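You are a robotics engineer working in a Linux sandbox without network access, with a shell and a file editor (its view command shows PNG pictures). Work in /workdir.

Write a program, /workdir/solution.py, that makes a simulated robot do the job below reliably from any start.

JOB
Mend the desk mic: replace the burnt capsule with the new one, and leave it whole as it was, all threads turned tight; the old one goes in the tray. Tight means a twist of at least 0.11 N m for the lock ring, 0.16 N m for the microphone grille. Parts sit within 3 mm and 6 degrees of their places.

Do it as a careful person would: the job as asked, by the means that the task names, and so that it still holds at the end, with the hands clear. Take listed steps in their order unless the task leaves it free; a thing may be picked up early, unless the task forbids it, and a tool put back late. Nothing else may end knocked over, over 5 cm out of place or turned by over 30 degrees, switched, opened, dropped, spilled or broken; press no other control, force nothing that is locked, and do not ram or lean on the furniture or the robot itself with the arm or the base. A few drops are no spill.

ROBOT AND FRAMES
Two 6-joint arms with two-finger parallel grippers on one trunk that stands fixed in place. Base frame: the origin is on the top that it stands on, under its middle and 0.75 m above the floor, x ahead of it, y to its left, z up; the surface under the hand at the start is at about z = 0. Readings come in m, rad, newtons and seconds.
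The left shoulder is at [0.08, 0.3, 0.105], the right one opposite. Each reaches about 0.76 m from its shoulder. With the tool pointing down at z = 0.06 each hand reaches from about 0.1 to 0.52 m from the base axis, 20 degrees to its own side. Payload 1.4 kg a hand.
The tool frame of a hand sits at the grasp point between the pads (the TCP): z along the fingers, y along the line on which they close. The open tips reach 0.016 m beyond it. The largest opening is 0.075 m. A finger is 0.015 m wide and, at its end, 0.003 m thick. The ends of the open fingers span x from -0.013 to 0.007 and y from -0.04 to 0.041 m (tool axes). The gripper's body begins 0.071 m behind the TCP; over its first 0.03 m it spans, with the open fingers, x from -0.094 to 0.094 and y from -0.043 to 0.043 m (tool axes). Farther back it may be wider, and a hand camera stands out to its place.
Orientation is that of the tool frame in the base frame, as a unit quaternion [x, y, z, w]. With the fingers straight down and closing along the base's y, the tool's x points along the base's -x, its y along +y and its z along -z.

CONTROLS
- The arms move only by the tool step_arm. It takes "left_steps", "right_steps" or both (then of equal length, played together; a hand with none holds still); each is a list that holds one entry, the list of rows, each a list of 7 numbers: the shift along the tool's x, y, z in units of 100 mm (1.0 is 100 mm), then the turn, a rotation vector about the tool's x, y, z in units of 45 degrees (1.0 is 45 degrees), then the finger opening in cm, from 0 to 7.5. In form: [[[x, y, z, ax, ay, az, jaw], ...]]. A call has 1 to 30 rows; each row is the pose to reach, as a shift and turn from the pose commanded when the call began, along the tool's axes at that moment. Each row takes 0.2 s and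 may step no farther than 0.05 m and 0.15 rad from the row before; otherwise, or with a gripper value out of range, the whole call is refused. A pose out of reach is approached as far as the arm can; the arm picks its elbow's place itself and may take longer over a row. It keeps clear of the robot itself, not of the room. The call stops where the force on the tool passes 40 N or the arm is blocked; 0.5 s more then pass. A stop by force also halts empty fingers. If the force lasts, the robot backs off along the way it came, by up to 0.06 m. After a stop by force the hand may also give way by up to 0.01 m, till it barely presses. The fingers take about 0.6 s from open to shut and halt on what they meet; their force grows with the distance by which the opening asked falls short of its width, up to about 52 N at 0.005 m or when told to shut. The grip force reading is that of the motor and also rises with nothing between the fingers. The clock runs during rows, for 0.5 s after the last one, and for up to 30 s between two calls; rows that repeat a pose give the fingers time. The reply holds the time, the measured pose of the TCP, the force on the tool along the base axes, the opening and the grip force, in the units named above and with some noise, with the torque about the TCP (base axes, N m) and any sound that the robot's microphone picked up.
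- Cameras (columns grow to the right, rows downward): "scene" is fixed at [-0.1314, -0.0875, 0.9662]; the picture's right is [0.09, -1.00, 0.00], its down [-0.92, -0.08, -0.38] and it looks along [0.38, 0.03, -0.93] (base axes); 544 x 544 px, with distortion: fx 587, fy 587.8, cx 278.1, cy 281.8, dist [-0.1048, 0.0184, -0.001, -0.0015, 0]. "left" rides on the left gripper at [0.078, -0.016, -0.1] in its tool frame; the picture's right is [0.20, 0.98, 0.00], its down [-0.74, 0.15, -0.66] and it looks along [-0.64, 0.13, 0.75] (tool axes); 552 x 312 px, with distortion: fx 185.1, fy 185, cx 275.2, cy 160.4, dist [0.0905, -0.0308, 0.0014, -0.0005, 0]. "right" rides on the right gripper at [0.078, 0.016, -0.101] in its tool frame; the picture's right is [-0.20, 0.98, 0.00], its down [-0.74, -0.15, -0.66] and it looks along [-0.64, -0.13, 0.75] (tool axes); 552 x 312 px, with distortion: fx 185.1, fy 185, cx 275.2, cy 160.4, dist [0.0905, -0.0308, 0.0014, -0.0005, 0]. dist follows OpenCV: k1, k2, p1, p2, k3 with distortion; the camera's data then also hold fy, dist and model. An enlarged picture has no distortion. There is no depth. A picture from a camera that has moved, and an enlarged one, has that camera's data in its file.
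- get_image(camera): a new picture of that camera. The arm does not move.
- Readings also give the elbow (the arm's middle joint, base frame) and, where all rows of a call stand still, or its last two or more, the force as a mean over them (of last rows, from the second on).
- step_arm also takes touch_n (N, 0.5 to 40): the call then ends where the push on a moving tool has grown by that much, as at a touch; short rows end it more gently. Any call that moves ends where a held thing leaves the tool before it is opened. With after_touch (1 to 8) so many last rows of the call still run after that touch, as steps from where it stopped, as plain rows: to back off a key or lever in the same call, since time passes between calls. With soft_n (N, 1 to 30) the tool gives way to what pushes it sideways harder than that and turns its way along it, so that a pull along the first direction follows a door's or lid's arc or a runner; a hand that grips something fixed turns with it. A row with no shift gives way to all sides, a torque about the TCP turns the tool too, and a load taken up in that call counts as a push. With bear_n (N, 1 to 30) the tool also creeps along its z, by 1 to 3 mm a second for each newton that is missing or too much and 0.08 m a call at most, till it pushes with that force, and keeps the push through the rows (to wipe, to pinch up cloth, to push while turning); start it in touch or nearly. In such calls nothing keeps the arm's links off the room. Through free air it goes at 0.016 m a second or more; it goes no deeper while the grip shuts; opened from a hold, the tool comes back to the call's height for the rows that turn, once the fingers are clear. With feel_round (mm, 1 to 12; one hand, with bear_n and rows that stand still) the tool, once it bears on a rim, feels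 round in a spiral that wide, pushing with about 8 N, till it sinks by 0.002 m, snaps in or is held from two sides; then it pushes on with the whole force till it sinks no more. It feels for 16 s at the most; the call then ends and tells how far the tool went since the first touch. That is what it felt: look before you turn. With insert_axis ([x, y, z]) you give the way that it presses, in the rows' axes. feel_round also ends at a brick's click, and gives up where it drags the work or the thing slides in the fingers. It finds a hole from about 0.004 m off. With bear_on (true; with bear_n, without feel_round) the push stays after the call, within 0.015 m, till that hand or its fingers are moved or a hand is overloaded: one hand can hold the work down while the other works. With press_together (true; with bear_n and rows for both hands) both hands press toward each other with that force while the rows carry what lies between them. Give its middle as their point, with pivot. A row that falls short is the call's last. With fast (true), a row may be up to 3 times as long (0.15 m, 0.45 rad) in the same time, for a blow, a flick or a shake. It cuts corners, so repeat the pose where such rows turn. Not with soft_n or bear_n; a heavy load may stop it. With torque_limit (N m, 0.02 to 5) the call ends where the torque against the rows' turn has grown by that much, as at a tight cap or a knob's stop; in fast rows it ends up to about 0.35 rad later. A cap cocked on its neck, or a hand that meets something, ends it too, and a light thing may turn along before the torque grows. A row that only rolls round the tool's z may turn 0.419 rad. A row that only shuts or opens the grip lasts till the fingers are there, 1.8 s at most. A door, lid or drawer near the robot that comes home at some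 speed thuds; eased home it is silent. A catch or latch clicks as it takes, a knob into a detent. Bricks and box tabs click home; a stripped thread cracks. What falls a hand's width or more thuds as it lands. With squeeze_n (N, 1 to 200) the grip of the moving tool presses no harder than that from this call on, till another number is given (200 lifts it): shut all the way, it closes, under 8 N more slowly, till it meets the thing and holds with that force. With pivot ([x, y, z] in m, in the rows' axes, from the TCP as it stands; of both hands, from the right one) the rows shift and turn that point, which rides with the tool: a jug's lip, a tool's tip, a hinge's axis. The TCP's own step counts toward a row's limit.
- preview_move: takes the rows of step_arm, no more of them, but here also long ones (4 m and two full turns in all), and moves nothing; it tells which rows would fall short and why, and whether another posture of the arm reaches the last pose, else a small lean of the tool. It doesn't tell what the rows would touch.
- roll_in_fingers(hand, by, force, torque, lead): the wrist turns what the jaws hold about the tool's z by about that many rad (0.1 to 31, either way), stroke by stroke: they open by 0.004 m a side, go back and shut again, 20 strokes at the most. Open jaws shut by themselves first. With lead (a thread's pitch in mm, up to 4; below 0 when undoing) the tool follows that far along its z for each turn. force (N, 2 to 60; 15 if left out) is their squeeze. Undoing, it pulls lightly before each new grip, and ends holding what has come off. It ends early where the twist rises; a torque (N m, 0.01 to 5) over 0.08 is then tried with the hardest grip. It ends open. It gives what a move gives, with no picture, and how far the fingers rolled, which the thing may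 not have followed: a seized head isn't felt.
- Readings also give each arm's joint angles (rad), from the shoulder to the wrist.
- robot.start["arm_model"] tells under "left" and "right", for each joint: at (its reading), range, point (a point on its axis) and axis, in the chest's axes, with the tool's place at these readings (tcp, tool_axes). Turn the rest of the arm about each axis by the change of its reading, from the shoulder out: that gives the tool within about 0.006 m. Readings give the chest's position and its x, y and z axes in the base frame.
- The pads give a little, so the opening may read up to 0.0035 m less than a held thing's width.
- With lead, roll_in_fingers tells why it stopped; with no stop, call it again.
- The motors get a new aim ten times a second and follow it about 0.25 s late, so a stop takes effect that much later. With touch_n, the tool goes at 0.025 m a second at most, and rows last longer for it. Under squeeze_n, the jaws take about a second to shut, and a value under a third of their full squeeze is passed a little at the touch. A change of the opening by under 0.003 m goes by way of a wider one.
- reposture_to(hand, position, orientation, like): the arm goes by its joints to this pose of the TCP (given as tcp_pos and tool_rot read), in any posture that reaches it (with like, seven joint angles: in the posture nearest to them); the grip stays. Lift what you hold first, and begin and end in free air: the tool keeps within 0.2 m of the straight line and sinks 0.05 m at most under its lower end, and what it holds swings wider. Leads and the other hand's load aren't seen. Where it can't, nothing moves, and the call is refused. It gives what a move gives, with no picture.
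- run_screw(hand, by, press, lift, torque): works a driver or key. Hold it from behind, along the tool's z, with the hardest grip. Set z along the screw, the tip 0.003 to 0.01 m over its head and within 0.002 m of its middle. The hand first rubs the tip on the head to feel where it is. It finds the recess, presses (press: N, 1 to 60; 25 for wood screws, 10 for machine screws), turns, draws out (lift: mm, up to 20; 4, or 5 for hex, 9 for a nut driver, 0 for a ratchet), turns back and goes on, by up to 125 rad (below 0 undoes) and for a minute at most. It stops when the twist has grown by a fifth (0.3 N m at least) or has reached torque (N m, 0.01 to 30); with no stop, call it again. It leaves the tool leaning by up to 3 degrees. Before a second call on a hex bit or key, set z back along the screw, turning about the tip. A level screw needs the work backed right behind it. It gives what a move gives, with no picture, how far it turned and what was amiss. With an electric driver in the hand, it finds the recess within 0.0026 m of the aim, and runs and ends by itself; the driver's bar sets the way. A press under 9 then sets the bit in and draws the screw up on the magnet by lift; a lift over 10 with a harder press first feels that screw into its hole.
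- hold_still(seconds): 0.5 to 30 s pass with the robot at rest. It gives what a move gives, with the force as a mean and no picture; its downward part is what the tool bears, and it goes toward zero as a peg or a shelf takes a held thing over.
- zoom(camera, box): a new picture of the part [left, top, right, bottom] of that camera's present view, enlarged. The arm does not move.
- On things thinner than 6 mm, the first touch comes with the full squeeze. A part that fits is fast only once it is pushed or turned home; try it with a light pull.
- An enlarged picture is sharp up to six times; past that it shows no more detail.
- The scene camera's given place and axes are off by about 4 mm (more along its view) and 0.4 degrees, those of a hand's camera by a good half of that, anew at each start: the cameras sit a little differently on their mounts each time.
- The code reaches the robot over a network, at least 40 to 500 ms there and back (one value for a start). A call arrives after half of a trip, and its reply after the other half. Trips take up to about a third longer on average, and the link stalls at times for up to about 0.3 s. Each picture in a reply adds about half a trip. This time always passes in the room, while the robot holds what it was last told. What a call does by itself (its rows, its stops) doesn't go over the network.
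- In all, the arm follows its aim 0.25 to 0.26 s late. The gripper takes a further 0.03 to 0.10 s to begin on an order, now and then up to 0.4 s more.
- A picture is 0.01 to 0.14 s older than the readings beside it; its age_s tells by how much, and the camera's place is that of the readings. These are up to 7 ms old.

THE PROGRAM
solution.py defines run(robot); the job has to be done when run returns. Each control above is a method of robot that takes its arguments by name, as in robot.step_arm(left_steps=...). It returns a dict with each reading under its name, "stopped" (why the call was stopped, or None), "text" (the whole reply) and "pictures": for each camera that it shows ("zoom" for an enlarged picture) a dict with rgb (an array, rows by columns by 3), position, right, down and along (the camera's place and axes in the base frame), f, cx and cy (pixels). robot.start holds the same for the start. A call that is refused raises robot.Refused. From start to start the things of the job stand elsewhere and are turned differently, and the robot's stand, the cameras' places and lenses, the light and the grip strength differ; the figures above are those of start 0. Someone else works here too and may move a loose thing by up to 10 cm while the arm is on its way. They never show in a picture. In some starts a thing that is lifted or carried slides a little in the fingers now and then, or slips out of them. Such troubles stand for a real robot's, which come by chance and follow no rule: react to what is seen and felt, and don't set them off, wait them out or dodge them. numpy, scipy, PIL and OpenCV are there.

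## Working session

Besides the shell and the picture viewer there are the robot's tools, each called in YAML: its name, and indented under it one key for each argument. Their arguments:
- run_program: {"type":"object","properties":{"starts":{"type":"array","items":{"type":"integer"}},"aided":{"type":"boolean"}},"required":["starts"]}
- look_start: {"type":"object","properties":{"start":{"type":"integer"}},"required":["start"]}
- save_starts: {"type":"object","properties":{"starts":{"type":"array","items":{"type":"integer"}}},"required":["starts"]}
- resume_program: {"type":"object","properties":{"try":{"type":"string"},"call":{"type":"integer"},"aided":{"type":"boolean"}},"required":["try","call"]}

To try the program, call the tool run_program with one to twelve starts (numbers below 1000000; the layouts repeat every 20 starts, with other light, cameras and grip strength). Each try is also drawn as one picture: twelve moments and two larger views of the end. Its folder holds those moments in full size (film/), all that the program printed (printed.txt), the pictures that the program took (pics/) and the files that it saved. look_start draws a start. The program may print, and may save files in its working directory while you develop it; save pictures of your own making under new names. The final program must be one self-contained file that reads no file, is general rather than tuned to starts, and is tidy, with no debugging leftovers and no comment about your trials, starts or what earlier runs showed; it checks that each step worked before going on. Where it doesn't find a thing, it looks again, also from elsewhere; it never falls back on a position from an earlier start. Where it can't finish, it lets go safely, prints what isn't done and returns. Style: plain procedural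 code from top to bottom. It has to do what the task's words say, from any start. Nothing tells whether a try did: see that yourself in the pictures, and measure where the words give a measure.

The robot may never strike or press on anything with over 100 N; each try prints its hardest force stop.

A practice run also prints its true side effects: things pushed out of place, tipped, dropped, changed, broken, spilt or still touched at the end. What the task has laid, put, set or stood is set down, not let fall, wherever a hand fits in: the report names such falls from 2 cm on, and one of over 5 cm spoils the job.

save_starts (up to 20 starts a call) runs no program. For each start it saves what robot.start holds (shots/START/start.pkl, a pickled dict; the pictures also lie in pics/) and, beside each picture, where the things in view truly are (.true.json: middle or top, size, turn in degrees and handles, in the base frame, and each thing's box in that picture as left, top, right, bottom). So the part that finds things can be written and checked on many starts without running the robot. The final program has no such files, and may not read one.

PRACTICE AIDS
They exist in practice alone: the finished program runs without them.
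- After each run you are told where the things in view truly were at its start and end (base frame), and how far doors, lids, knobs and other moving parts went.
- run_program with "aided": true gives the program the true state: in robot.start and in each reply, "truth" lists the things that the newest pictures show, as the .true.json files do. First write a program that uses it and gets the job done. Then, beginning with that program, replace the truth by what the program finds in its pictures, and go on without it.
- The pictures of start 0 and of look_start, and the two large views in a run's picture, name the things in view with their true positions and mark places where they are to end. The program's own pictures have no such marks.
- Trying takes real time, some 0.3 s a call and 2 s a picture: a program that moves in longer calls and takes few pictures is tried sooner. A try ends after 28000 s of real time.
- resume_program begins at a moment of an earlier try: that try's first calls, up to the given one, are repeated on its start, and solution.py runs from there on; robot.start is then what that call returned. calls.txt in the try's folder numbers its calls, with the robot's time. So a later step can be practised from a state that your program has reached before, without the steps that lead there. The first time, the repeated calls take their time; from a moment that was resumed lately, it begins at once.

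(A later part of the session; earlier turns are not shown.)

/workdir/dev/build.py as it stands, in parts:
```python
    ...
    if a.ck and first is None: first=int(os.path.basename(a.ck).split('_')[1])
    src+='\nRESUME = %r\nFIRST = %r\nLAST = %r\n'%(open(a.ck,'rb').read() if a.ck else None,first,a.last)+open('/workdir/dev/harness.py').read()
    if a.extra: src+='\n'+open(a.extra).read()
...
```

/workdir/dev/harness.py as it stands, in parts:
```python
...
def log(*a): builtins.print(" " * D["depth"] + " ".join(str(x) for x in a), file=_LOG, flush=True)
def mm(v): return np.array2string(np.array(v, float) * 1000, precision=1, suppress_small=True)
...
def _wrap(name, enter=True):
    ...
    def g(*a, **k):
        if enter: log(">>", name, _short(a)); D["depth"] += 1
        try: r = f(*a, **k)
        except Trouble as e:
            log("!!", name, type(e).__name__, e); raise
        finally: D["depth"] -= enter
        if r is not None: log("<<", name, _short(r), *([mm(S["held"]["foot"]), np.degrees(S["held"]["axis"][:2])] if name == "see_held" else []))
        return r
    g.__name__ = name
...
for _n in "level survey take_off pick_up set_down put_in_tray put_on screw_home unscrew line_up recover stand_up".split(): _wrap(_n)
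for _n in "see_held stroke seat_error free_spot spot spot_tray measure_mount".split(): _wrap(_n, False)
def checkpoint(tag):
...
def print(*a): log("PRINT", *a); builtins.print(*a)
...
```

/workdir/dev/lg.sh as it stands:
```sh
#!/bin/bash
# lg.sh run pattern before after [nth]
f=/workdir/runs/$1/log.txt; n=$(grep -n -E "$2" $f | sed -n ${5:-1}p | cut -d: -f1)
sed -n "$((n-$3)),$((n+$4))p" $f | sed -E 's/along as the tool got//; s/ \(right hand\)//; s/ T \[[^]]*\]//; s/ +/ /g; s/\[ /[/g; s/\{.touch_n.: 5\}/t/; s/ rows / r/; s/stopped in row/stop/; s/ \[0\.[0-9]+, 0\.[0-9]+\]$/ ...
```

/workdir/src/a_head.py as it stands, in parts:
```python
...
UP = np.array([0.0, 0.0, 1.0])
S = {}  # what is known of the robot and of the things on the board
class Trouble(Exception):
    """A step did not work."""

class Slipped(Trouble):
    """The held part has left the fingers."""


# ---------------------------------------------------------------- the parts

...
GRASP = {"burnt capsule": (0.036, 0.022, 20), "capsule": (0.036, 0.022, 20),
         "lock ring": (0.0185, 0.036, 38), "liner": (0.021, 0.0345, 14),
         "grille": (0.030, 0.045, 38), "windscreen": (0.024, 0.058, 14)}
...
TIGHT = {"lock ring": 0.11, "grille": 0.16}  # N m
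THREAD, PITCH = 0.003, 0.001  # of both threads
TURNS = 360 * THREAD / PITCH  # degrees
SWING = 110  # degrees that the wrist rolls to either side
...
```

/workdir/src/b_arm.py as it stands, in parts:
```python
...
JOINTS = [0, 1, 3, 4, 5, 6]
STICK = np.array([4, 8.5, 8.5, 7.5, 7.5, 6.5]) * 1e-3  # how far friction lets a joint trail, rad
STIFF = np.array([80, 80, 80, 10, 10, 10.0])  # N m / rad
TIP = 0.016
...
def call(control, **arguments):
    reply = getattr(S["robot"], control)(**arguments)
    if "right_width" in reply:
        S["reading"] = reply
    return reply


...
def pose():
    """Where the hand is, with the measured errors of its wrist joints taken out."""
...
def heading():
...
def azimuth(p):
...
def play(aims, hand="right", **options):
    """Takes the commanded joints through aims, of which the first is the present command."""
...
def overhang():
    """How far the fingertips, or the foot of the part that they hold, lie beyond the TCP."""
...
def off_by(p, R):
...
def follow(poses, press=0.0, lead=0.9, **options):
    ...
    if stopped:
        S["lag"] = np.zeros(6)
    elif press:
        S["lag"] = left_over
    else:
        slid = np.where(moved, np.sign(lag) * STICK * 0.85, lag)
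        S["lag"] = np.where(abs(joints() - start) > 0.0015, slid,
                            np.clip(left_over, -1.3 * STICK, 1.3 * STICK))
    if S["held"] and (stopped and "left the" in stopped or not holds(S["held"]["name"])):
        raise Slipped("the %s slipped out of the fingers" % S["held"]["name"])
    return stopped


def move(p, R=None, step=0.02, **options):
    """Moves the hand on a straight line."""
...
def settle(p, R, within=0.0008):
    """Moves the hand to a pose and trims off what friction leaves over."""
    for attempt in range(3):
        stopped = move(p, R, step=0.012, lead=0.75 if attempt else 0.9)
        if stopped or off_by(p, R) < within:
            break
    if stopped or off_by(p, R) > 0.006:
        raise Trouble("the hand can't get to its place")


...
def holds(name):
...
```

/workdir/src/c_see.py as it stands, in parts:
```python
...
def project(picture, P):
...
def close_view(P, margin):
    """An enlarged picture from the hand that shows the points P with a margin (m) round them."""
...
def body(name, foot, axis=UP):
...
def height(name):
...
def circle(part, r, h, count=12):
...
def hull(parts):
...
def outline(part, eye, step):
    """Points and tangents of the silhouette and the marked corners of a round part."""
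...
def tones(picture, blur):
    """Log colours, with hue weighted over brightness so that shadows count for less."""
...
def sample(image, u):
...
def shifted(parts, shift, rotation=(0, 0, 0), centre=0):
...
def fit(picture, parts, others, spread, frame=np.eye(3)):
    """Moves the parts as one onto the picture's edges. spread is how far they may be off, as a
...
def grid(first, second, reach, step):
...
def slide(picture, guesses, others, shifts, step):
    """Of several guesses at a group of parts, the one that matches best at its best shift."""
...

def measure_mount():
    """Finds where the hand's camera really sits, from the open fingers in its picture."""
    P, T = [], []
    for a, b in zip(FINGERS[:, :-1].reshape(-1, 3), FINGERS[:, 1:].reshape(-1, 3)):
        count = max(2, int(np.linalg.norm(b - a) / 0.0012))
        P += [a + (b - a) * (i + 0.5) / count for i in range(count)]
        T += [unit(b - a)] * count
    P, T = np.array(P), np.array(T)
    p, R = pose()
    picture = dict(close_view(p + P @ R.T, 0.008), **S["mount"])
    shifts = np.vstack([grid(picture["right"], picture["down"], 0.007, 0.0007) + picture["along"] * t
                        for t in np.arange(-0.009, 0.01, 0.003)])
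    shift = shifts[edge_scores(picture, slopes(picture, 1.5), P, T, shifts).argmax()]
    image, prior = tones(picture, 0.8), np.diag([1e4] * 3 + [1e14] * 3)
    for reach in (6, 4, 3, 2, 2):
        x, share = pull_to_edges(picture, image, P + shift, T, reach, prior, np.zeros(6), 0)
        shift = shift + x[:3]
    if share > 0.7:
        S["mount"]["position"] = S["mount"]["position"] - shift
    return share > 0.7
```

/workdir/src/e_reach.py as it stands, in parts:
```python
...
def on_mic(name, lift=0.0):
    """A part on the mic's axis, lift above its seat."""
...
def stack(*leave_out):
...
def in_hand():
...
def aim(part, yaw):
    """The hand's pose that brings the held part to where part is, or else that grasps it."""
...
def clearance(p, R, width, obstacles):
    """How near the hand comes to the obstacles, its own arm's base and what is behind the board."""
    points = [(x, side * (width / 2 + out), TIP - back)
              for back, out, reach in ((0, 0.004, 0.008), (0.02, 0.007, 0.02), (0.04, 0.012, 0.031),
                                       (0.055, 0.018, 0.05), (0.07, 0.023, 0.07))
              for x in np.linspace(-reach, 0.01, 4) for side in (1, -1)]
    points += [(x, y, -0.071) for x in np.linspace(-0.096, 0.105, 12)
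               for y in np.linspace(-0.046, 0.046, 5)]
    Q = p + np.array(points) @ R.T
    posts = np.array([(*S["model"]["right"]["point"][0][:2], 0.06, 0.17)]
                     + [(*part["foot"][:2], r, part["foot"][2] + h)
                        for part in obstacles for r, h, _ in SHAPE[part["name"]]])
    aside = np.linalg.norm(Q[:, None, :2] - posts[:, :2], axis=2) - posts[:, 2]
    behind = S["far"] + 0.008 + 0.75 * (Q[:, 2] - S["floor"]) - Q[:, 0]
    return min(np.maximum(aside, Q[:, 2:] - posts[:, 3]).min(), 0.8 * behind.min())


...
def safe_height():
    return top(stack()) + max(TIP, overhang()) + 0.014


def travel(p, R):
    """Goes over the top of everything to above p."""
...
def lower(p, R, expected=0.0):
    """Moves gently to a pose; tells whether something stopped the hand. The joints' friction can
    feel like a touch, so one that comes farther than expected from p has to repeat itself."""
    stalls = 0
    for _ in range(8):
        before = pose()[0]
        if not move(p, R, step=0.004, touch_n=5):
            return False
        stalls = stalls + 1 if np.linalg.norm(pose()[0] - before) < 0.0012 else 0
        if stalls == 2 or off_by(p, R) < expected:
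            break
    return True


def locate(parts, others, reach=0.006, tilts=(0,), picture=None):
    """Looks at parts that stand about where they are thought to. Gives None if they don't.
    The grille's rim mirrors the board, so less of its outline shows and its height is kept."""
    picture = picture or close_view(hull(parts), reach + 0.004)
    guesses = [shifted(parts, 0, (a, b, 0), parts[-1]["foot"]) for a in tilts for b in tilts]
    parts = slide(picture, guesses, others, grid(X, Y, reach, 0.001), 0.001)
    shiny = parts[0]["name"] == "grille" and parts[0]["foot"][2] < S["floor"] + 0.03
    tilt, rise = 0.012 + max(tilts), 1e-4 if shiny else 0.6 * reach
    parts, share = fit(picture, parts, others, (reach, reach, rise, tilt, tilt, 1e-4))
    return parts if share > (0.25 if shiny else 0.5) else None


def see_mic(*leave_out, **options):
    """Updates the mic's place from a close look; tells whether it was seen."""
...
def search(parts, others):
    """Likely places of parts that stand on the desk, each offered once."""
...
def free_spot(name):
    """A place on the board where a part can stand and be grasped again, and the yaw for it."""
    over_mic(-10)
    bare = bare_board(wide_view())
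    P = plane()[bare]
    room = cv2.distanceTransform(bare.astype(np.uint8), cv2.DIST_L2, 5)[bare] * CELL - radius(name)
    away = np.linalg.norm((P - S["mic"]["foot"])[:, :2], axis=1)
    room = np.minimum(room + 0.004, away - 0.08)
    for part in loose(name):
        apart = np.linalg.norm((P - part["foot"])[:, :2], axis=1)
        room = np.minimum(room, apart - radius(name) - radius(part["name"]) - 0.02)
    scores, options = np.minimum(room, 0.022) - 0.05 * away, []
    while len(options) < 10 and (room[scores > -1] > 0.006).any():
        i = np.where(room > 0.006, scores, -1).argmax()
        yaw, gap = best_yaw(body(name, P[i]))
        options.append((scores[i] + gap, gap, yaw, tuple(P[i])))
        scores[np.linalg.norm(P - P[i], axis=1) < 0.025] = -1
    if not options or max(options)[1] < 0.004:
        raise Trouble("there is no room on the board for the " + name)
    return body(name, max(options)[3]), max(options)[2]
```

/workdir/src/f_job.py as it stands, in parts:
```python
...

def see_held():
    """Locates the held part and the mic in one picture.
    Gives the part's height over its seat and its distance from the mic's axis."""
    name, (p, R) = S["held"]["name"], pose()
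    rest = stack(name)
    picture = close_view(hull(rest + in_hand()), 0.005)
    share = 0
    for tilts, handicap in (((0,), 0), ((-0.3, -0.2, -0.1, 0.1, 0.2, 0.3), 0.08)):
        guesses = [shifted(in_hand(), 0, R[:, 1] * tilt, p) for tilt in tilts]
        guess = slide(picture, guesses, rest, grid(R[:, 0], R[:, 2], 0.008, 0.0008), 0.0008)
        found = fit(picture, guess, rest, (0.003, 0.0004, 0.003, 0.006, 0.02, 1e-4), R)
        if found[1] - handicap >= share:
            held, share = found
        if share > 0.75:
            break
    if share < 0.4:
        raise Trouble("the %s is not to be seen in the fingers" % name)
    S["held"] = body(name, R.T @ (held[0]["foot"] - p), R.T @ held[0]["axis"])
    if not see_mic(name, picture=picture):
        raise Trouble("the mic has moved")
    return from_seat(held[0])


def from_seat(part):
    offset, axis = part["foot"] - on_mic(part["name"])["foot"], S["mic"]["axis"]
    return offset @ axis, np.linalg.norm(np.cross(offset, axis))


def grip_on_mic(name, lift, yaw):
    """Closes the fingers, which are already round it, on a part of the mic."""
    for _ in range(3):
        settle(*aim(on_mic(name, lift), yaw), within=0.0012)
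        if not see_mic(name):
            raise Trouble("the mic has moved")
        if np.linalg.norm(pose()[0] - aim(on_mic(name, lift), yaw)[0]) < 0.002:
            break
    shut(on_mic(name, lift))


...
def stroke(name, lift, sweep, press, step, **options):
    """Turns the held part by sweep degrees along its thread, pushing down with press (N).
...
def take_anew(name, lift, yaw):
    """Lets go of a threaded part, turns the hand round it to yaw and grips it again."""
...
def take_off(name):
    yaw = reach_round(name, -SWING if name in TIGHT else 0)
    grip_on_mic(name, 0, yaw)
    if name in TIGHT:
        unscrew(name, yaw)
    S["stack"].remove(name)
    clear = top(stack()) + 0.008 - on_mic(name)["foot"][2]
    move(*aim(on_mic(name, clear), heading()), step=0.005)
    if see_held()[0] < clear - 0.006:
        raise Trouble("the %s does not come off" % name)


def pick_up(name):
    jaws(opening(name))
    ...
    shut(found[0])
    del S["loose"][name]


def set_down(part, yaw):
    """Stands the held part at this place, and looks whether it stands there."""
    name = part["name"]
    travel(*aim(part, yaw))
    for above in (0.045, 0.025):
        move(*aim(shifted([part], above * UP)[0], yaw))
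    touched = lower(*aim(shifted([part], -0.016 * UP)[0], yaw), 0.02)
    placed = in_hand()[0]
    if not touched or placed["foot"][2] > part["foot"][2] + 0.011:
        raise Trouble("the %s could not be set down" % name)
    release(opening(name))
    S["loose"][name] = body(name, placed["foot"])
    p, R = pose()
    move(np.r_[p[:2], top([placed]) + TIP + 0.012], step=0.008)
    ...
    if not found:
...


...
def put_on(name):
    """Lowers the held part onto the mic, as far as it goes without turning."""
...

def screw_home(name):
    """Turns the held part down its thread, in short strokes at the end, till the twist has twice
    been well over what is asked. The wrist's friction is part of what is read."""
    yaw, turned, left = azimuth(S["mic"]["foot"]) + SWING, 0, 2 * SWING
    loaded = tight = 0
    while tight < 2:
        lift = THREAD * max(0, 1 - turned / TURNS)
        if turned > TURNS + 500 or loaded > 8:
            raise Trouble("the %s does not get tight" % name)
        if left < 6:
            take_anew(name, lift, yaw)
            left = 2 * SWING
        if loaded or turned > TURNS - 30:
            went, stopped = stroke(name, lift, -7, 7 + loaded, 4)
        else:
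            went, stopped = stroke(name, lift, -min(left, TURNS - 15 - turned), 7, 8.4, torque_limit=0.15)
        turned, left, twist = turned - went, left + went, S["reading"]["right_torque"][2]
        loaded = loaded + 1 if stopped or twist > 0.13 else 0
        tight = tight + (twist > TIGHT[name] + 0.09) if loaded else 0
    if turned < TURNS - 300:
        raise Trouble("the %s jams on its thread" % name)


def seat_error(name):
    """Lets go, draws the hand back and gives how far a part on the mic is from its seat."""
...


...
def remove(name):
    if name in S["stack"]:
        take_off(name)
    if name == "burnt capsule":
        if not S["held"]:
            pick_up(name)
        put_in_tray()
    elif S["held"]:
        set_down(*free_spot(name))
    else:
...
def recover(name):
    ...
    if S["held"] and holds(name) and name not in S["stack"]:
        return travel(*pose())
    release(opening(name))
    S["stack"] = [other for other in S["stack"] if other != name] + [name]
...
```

```bash
cd /workdir && W=170 dev/lg.sh 020_start3 "PRINT.*can't get" 22 8 1; W=150 dev/lg.sh 020_start15 "PRINT.*could not" 20 1 1;  W=150 dev/lg.sh 020_start15 "PRINT.*not where" 14 1 1
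```

```text
 !! pick_up Trouble the windscreen is not where it was
PRINT Trying again, since the windscreen is not where it was
>> recover (windscreen)
 #485 861.0 r1 [270.8 52.3 88.6] yaw 59 F [-2.2, -2.6, -0.1] w 74.5 0 
 #486 863.8 r10 [273.1 51. 186.3] yaw 59 F [0.6, 1.7, 0.2] w 74.5 0 
 #487 866.2 r8 [211.6 -96.4 192.6] yaw 53 F [0.4, 0.8, 0.7] w 74.5 0 
 fit#488 ['mic', 'capsu', 'lock ', 'liner', 'grill'] share 0.96 [219.1 -92.5 8.7] axis [0.2 0. ]
 fit#489 ['winds'] share 0.15 [214.1 -87.9 98.8] axis [0.1 0.1]
== checkpoint 09 489 zero [3. 0.1 -0. ] mount [77.1 16.5 -101.5] far 0.326 floor 0.0086
>>>> refit windscreen
>> pick_up (windscreen)
 #490 868.3 r1 [211.6 -96.4 192.6] yaw 53 F [0.7, 1.8, -0.2] w 74.5 0 
 #491 870.7 r8 [274.1 52. 180. ] yaw 59 F [-2.1, -2.5, -1.5] w 74.5 0 
 fit#492 ['winds'] share 0.19 [267.5 69. 10.2] axis [0.1 -0. ]
 #493 872.9 r4 [273.8 52.3 181.5] yaw 59 F [1.3, 1.5, 1.1] w 74.5 0 
 << spot (0.6342, (windscreen[214. 92. 8.6]))
 #495 875.2 r4 [210.1 89.3 174.7] yaw 69 F [-0.8, -2.3, -0.5] w 74.5 0 
 fit#496 ['winds'] share 1.00 [213.2 87.6 12.7] axis [0.2 -0.4]
 #497 878.0 r8 [212.1 83.2 88.6] yaw 68 F [-0.5, 0.8, 0.7] w 74.5 0 
 #498 879.6 r4 [213.5 91. 91.4] yaw 69 F [-1.1, -2.4, -0.1] w 74.5 0 
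 #499 881.2 r4 [213.1 85.3 85.7] yaw 68 F [-0.2, -1.1, -1.1] w 74.5 0 
 !! pick_up Trouble the hand can't get to its place
PRINT Trying again, since the hand can't get to its place
>> recover (windscreen)
 #500 882.1 r1 [213.4 85.2 85.7] yaw 68 F [0.1, 0.9, -0.5] w 74.5 0 
 #501 885.0 r10 [213.8 80.7 195. ] yaw 68 F [-1.1, -0.2, -0.4] w 74.5 0 
 #502 887.5 r8 [213.8 -95.7 191. ] yaw 53 F [0.0, 0.8, -0.7] w 74.5 0 
 fit#503 ['mic', 'capsu', 'lock ', 'liner', 'grill'] share 0.98 [219.3 -91.9 8.6] axis [0.1 -0. ]
 fit#504 ['winds'] share 0.16 [214.2 -87.4 98.4] axis [0. 0.1]
== checkpoint 09 504 zero [3. 0.1 -0. ] mount [77.1 16.5 -101.5] far 0.326 floor 0.0086
>>>> refit windscreen
 #227 473.5 r3 [232.6 158.6 63.3] yaw 69 F [-1.1, -2.4, -0.1] w 20.9 17 
 T burnt (227, 166, 41) -66.0 10
 #228 475.1 r10 t [232.7 159. 58. ] yaw 69 F [-0.6, -2.8, -0.6] w 20.9 16 stop 3: TOUCH 
 T burnt (228, 166, 36) -67.0 9
 #229 476.6 r9 t [233.3 160.2 53.3] yaw 69 F [0.1, 1.6, -0.2] w 20.9 17 stop 2: TOUCH 
 T burnt (228, 167, 31) -67.0 9
 #230 478.1 r7 t [233.4 159.8 53.4] yaw 69 F [-0.8, -2.1, -0.5] w 20.9 17 stop 2: TOUCH 
 T burnt (229, 167, 32) -67.0 9
 #231 479.6 r7 t [232.5 157.8 54. ] yaw 69 F [-1.2, -2.8, -0.9] w 20.9 17 stop 2: TOUCH 
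 T burnt (228, 164, 33) -67.0 9
 #232 481.1 r8 t [231.5 160.7 51.1] yaw 69 F [0.3, 0.0, 0.4] w 20.9 17 stop 3: TOUCH 
 T burnt (229, 166, 28) -67.0 9
 #233 482.6 r7 t [232. 159.2 51.2] yaw 69 F [-0.6, -1.8, 0.1] w 20.9 17 stop 2: TOUCH 
 T burnt (228, 165, 29) -67.0 9
 #234 484.6 r7 t [233.8 164.4 50.6] yaw 69 F [-0.8, -1.0, 0.0] w 20.9 17 stop 5: TOUCH 
 T burnt (230, 171, 29) -66.0 9
 #235 486.1 r6 t [232.9 164.9 54.7] yaw 69 F [-1.9, -6.4, -0.7] w 20.9 17 stop 2: TOUCH 
 T burnt (230, 171, 33) -66.0 10
 !! set_down Trouble the burnt capsule could not be set down
 !! put_in_tray Trouble the burnt capsule could not be set down
PRINT Trying again, since the burnt capsule could not be set down
>> recover (burnt capsule)
fit#283 ['capsu'] share 0.77 [233.7 -91.7 83.7] axis [0.5 0.5]
<< seat_error (-0.0001376, 0.0002488)
== checkpoint 06 283 zero [-0.7 1.8 -2.1] mount [78.2 17. -101.2] far 0.342 floor 0.0055
>>>> refit lock ring
>> pick_up (lock ring)
 #284 570.9 r1 [234.4 -90.3 149.6] yaw 50 F [-1.4, -0.7, -2.1] w 60.0 0 
 #285 573.8 r9 [279. 85.2 150.3] yaw 60 F [-2.7, -4.9, -2.2] w 60.0 0 
 fit#286 ['lock '] share 0.92 [281.8 87.9 9.3] axis [0. -0.1]
 #287 577.6 r10 [281. 84.4 50.4] yaw 60 F [0.3, 1.4, 0.7] w 60.0 0 
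 T ring (210, 82, 12) 50.0 0
 #288 579.4 r4 [279. 86.4 44.9] yaw 60 F [-1.5, -3.5, -0.2] w 60.0 0 
 #289 581.2 r4 [283.4 91.7 45.8] yaw 60 F [2.1, 3.7, 1.5] w 60.0 0 
 fit#290 ['lock '] share 0.00 [280.3 86.7 9.1] axis [-0. 0.]
 !! pick_up Trouble the lock ring is not where it was
PRINT Trying again, since the lock ring is not where it was
>> recover (lock ring)
```

```bash
cd /workdir && cat > dev/q2.py <<'E'
import pickle,glob,sys,numpy as np
np.set_printoptions(precision=1,suppress=True,linewidth=200)
def load(d):
    f=open(d+'/play.pkl','rb'); L=[]
    while True:
        try: L.append(pickle.load(f))
        except EOFError: return L
for d in sorted(glob.glob('/workdir/runs/020_start*'),key=lambda s:int(s.split('start')[1])):
    L=load(d); near=[[] for _ in range(6)]; far=[[] for _ in range(6)]
    for a,b in zip(L,L[1:]):
        if a['stopped'] or b['stopped'] or len(b['aims'])!=5 or a['options'] or b['options']: continue
        r=np.hypot(b['pos'][0]-.08,b['pos'][1]+.3)
        dc=b['aims'][-1]-b['aims'][0]; dq=b['q1']-b['q0']
        pa=a['aims']; last=pa[-1]-pa[max(0,len(pa)-5)]; adq=a['q1']-a['q0']
        for j in range(6):
            if abs(dq[j])>.0015 and abs(adq[j])>.004 and np.sign(adq[j])==np.sign(last[j]) and np.sign(dq[j])==-np.sign(adq[j]):
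                (far if r>.33 else near)[j].append((dc[j]-dq[j])*np.sign(dq[j])/2*1e3)
    f=lambda V:' '.join('%4.1f±%3.1f(%2d)'%(np.median(v),np.std(v),len(v)) if v else '      -     ' for v in V)
    print(d[-7:],'near',f(near),'\n        far ',f(far))
E
python3 dev/q2.py
```

```text
_start1 near  1.9±1.3(19)  7.4±0.6( 6)  7.4±1.0(12)  6.6±1.8( 8)  6.3±2.9(16)  4.7±1.1(18) 
        far   1.6±0.8( 3) 10.9±1.7( 2) -4.0±10.6( 5)  2.3±4.8( 2)  4.2±0.0( 1)  4.1±0.0( 1)
_start3 near  1.8±1.6(29)  7.9±1.2( 7)  7.3±2.6(22)  6.4±1.6(15)  6.2±2.1(15)  4.5±1.5(18) 
        far   2.2±0.3( 2)  6.5±0.0( 1) -1.5±2.7( 4)  1.0±5.6( 3)       -       4.8±0.5( 2)
_start4 near  2.4±1.3(18)  7.7±0.8(12)  6.7±1.6(22)  6.9±0.9(13)  5.2±1.8(21)  6.0±1.6(11) 
        far   1.8±0.0( 1) 13.0±2.3( 3) 13.9±0.0( 2)       -       5.3±1.0( 4)  5.9±0.0( 1)
_start6 near  2.4±1.0(32)  8.7±3.4(10)  7.6±2.6(20)  6.8±3.1( 9)  5.3±3.9(13)  5.0±1.3(19) 
        far   2.2±0.4( 4)  5.7±5.8( 4)  3.8±6.9( 5)  4.6±1.2( 4)  6.3±2.1( 2)  2.9±2.4( 2)
_start7 near  1.9±1.2(22)  7.7±1.2(11)  7.8±1.6( 7)  6.3±1.6(10)  5.7±2.1(12)  5.4±2.2(18) 
        far   1.8±1.4( 3) 14.1±4.1( 2) -4.4±6.9( 6) -1.0±4.1( 5)  6.6±0.0( 1)       -     
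_start8 near  2.9±1.8(19)  6.7±1.5(13)  7.6±3.2( 9)  6.2±3.5(12)  5.9±0.9(14)  4.3±2.2(19) 
        far        -            -       6.6±0.0( 1)  3.3±0.7( 2)  7.6±0.7( 2)  3.6±0.0( 1)
_start9 near  2.5±1.2(23)  7.9±2.7(18)  7.6±1.6( 8)  7.2±3.0(11)  6.1±1.4(10)  5.8±2.2(12) 
        far   1.6±0.0( 1)  8.3±2.1( 2)  2.4±0.0( 1)  4.2±0.0( 1) -1.0±0.0( 1)       -     
start10 near  2.5±0.6(19)  8.6±0.9( 6)  7.0±1.5(18)  7.6±1.9( 9)  4.6±2.3(11)  4.6±1.2(14) 
        far   3.2±0.1( 2)       -       0.1±1.1( 2)       -            -       5.4±0.5( 2)
start12 near  2.4±1.6(21)  7.8±4.6( 6)  7.9±2.2(18)  6.4±2.5(10)  5.9±2.4(12)  4.3±1.8(23) 
        far        -      14.2±1.8( 2)  9.7±0.8( 2)       -       6.3±0.0( 1)  3.9±1.4( 2)
start13 near  2.3±0.6(15)  7.2±2.5(12)  6.1±2.4(21)  6.7±2.7(19)  6.4±1.1( 8)  5.2±1.9(13) 
        far   2.9±0.0( 1)  3.8±1.2( 2) -12.1±9.9( 3)  6.0±0.1( 2)  4.8±0.0( 1)  6.2±0.0( 1)
start15 near  2.3±1.0(14)  6.7±3.1(10)  7.4±2.6(11)  7.9±4.9( 8)  5.5±2.6(12)  5.4±2.2(12) 
        far   3.7±0.0( 1) 10.2±2.1( 2)  5.1±4.8( 6)  4.9±1.0( 3)  5.5±1.2( 6)  5.9±1.3( 4)
start16 near  2.5±1.4(30)  8.3±1.4(14)  6.6±1.8(23)  6.6±3.7(18)  5.1±1.7(18)  5.0±1.5(29) 
        far   1.7±1.6( 3)       -       5.0±12.2( 4)  7.2±1.8( 2)  6.9±0.0( 1)       -     
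```

```bash
cd /workdir && cat > dev/sh.py <<'E'
# held offsets as seen, per carry
import re,sys,glob
G={'windscreen':24,'grille':30,'liner':21,'lock ring':18.5,'burnt capsule':36,'capsule':36}
for d in sorted(glob.glob('/workdir/runs/%s_start*'%sys.argv[1]),key=lambda s:int(s.split('start')[1])):
    out=[]; vals=[]; cur=None
    def flush():
        if vals and (max(abs(v[0]) for v in vals)>float(sys.argv[2]) or max(v[1] for v in vals)>4): out.append(cur[:12]+':'+' '.join('%.0f'%v[0]+('/%.0f°'%v[1] if v[1]>3 else '') for v in vals))
        vals.clear()
    for l in open(d+'/log.txt'):
        if m:=re.search(r'>>>> (\w+) (.*)',l): flush(); name=m[2].strip(); cur=m[1][:3]+' '+name
        if m:=re.search(r'<< see_(?:held|in_fingers).*\[\s*(\S+)\s+(\S+)\s+(\S+?)\s*\] \[\s*(\S+)\s+(\S+?)\s*\]',l): vals.append((float(m[3])-G[name],abs(float(m[4]))))
    flush(); print(d.split('/')[-1],' | '.join(out))
E
for r in 018 019 020; do python3 dev/sh.py $r 3; done | cut -c1-260
```

```text
018_start0 rem windscre:-2/4°
018_start2 
018_start5 rem liner:-2/8°
018_start11 rem liner:-1/4° | ref capsule:-3 -2 -3 -2
019_start11 ref liner:-2/4° -2/4° -2 -2 -2 -2 -2 -2 | ref grille:-8 -8 -8 -8 -8 -8 -8 -8 -8 -8 -8 -8
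020_start1 
020_start3 
020_start4 rem grille:6 0 0 | ref grille:-3 -3 -3 -3
020_start6 ref capsule:-6 -6 -6 -5
020_start7 
020_start8 
020_start9 ref windscre:-3 -3 -3 -4 -3 -3 -3 -3 -3 -4/4° -4/4° -4/4° -4/4° -4/4° -4/4°
020_start10 ref liner:4 4 4 4
020_start12 
020_start13 ref liner:-3 -3 -3 -4 -3 -4 -4 -4 | ref grille:4 4 5 4
020_start15 
020_start16 rem windscre:-3 | ref windscre:-3 -3 -3 -4/7° -3/6° -3/6° -3/6° -4/7° -4/8° -4/8° -4/8° -4/8°
```

```bash
cd /workdir && cp -r src src_020 && python3 - <<'E'
import re
def sub(f,a,b):
    s=open(f).read(); assert s.count(a)==1,(f,a,s.count(a)); open(f,'w').write(s.replace(a,b))
B,C,D,E_,F='src/b_arm.py','src/c_see.py','src/d_find.py','src/e_reach.py','src/f_job.py'
sub(B,"STICK = np.array([4, 8.5, 8.5, 7.5, 7.5, 6.5])","STICK = np.array([3, 8.7, 8.4, 7.6, 7, 6])")
sub(B,'''    reply = getattr(S["robot"], control)(**arguments)
''','''    try:
        reply = getattr(S["robot"], control)(**arguments)
    except S["robot"].Refused as refusal:
        raise Trouble("%s was refused: %s" % (control, refusal))
''')
sub(B,'''    if stopped or off_by(p, R) > 0.006:
''','''    if stopped or off_by(p, R) > 0.004 + 3 * within:
''')
sub(B,'''    if S["held"] and (stopped and "left the" in stopped or not holds(S["held"]["name"])):
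        raise Slipped(''','''    if S["held"] and not holds(S["held"]["name"]):
        raise Trouble(''')
sub('src/a_head.py','''class Slipped(Trouble):
    """The held part has left the fingers."""


''','')
sub(E_,'''0.75 * (Q[:, 2] - S["floor"])''','''0.45 * (Q[:, 2] - S["floor"])''')
sub(E_,'''max(TIP, overhang()) + 0.014''','''max(TIP, overhang()) + (0.02 if S["held"] else 0.014)''')
sub(E_,'''    stalls = 0
    for _ in range(8):
        before = pose()[0]
        if not move(p, R, step=0.004, touch_n=5):
            return False
        stalls = stalls + 1 if np.linalg.norm(pose()[0] - before) < 0.0012 else 0
''','''    stalls, lowest = 0, pose()[0][2]
    for touches in range(14):
        if not move(p, R, step=0.004, touch_n=min(9, 5 + 0.5 * touches + stalls)):
            return False
        stalls = stalls + 1 if pose()[0][2] > lowest - 0.0012 else 0
        lowest = min(lowest, pose()[0][2])
''')
sub(E_,'''    The grille's rim mirrors the board, so less of its outline shows and its height is kept."""''',
'''    The grille mirrors the board, so little of its outline shows there and its mesh is sought."""''')
sub(E_,'''    shiny = parts[0]["name"] == "grille" and parts[0]["foot"][2] < S["floor"] + 0.03
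    tilt, rise = 0.012 + max(tilts), 1e-4 if shiny else 0.6 * reach
    parts, share = fit(picture, parts, others, (reach, reach, rise, tilt, tilt, 1e-4))
    return parts if share > (0.25 if shiny else 0.5) else None
''','''    shiny = parts[0]["name"] == "grille" and parts[0]["foot"][2] < S["floor"] + 0.04
    tilt, rise = 0.012 + max(tilts), 0.001 if shiny else 0.6 * reach
    parts, share = fit(picture, parts, others, (reach, reach, rise, tilt, tilt, 1e-4))
    return parts if share > 0.5 or shiny and share > 0.15 and meshed(picture, parts[0]) else None
''')
sub(C,'''def measure_mount():''','''def meshed(picture, part):
    """Whether the dark specks of the grille's mesh fill the part's outline."""
    size = int(0.004 * picture["f"] / np.linalg.norm(part["foot"] - picture["position"])) | 1
    box = np.ones((size, size))
    specks = cv2.dilate(cv2.morphologyEx(tones(picture, 0.8).mean(2), cv2.MORPH_BLACKHAT, box), box)
    P = np.array([circle(part, r, h) for r in (0.008, 0.018) for h in (0.02, 0.035, 0.05, 0.06)])
    return np.mean(sample(specks, project(picture, P)) > 0.09) > 0.9


def measure_mount():''')
sub(E_,'''    scores, options = np.minimum(room, 0.022) - 0.05 * away, []
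''','''    reach = np.linalg.norm((P - S["model"]["right"]["point"][0])[:, :2], axis=1)
    scores, options = np.minimum(room, 0.022) - 0.05 * away - 0.08 * np.maximum(reach - 0.34, 0), []
''')
E
grep -n "Refused" -r dev/*.py | head; grep -h -i "leaves\|left the\|slip" runs/*/log.txt | grep -v "Slipped" | head -3 | cut -c1-300
```

```text
(no output)
```

```bash
cd /workdir && python3 - <<'E'
def sub(f,a,b):
    s=open(f).read(); assert s.count(a)==1,(f,a,s.count(a)); open(f,'w').write(s.replace(a,b))
def between(f,a,b,new):
    s=open(f).read(); i=s.index(a); j=s.index(b,i) if b else len(s); open(f,'w').write(s[:i]+new+s[j:])
E_,F='src/e_reach.py','src/f_job.py'
between(F,'def see_held():','def from_seat','''def see_in_fingers(picture=None):
    """Locates the held part in the fingers, where it may have tipped or slid."""
    name, (p, R) = S["held"]["name"], pose()
    picture, rest = picture or close_view(hull(in_hand()), 0.015), stack(name)
    tipped = [(0, tilt) for tilt in (-0.3, -0.2, -0.1, 0.1, 0.2, 0.3)]
    slid = [(drop, 0) for drop in np.arange(-0.012, max(0.013, covered()), 0.012)]
    share = 0
    for changes, handicap in (([(0, 0)], 0), (tipped, 0.08), (slid, 0.08)):
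        guesses = [shifted(in_hand(), R[:, 2] * drop, R[:, 1] * tilt, p) for drop, tilt in changes]
        guess = slide(picture, guesses, rest, grid(R[:, 0], R[:, 2], 0.008, 0.0008), 0.0008)
        found = fit(picture, guess, rest, (0.003, 0.0004, 0.003, 0.006, 0.02, 1e-4), R)
        if found[1] - handicap >= share:
            held, share = found
        if share > 0.75:
            break
    if share < (0.3 if name == "grille" else 0.4):
        raise Trouble("the %s is not to be seen in the fingers" % name)
    S["held"] = body(name, R.T @ (held[0]["foot"] - p), R.T @ held[0]["axis"])


def covered():
    """How much of the held part's height lies between the fingers."""
    return height(S["held"]["name"]) + TIP - overhang()


def held_well():
    name = S["held"]["name"]
    return overhang() - GRASP[name][0] < 0.6 * covered() and S["held"]["axis"][2] < -0.98


def see_held():
    """Locates the held part and the mic in one picture.
    Gives the part's height over its seat and its distance from the mic's axis."""
    name = S["held"]["name"]
    picture = close_view(hull(stack(name) + in_hand()), 0.005)
    see_in_fingers(picture)
    if not see_mic(name, picture=picture):
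        raise Trouble("the mic has moved")
    return from_seat(in_hand()[0])


''')
sub(F,'''    move(*aim(on_mic(name, clear), heading()), step=0.005)
    if see_held()[0] < clear - 0.006:
        raise Trouble("the %s does not come off" % name)
''','''    for _ in range(3):
        move(*aim(on_mic(name, clear), heading()), step=0.005)
        if see_held()[0] > clear - 0.006:
            return
    raise Trouble("the %s does not come off" % name)
''')
sub(F,'''    del S["loose"][name]
''','''    del S["loose"][name]
    travel(*pose())
    see_in_fingers()
    if not held_well():
        raise Trouble("the %s has slid in the fingers" % name)
''')
sub(F,'''    travel(*aim(part, yaw))
    for above in (0.045, 0.025):
''','''    travel(*aim(part, yaw))
    see_in_fingers()
    for above in (0.045, 0.025):
''')
sub(F,'''    touched = lower(*aim(shifted([part], -0.016 * UP)[0], yaw), 0.02)
    placed = in_hand()[0]
    if not touched or placed["foot"][2] > part["foot"][2] + 0.011:
''','''    lower(*aim(shifted([part], -0.016 * UP)[0], yaw), 0.02)
    placed = in_hand()[0]
    if placed["foot"][2] > part["foot"][2] + 0.014:
''')
sub(F,'''    S["loose"][name] = body(name, placed["foot"])
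''','''    S["loose"][name] = body(name, np.r_[placed["foot"][:2], part["foot"][2] + 0.001])
''')
between(F,'def screw_home(name):','def seat_error','''def screw_home(name):
    """Turns the held part down its thread, in short strokes at the end, till the twist is well
    over what is asked: the wrist's friction is part of what is read. The push keeps the mic from
    turning along."""
    yaw, turned, left, twists = azimuth(S["mic"]["foot"]) + SWING, 0, 2 * SWING, []
    while len(twists) < 3 or np.mean(twists[-3:]) < TIGHT[name] + 0.13:
        lift = THREAD * max(0, 1 - turned / TURNS)
        if turned > TURNS + 500 or len(twists) > 12:
            raise Trouble("the %s does not get tight" % name)
        if left < 6:
            take_anew(name, lift, yaw)
            left = 2 * SWING
        if twists or turned > TURNS - 30:
            went, stopped = stroke(name, lift, -7, max(8, 4 + 1.5 * len(twists)), 4)
        else:
            went, stopped = stroke(name, lift, -min(left, TURNS - 15 - turned), 7, 8.4,
                                   torque_limit=0.15)
        turned, left, twist = turned - went, left + went, S["reading"]["right_torque"][2]
        twists = twists + [twist] if stopped or twist > 0.13 else []
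    if turned < TURNS - 300:
        raise Trouble("the %s jams on its thread" % name)


''')
sub(F,'''    if name in S["stack"]:
        take_off(name)
    if not S["held"]:
        pick_up(name)
    put_on(name)
''','''    if name in S["stack"]:
        take_off(name)
    if S["held"] and not held_well():
        set_down(*free_spot(name))
    if not S["held"]:
        pick_up(name)
    put_on(name)
''')
sub(F,'''        return travel(*pose())
''','''        move(pose()[0] + 0.02 * UP)
        travel(*pose())
        return see_in_fingers()
''')
s=open('dev/harness.py').read()
s=s.replace('if name == "see_held" else []))','if name == "see_held" else []))\n        if name == "see_in_fingers" and not a: log("<< see_in_fingers", mm(S["held"]["foot"]), np.degrees(S["held"]["axis"][:2]))')
s=s.replace('"see_held stroke','"see_in_fingers see_held stroke')
open('dev/harness.py','w').write(s)
E
python3 dev/build.py
```

```text
1311 lines
```

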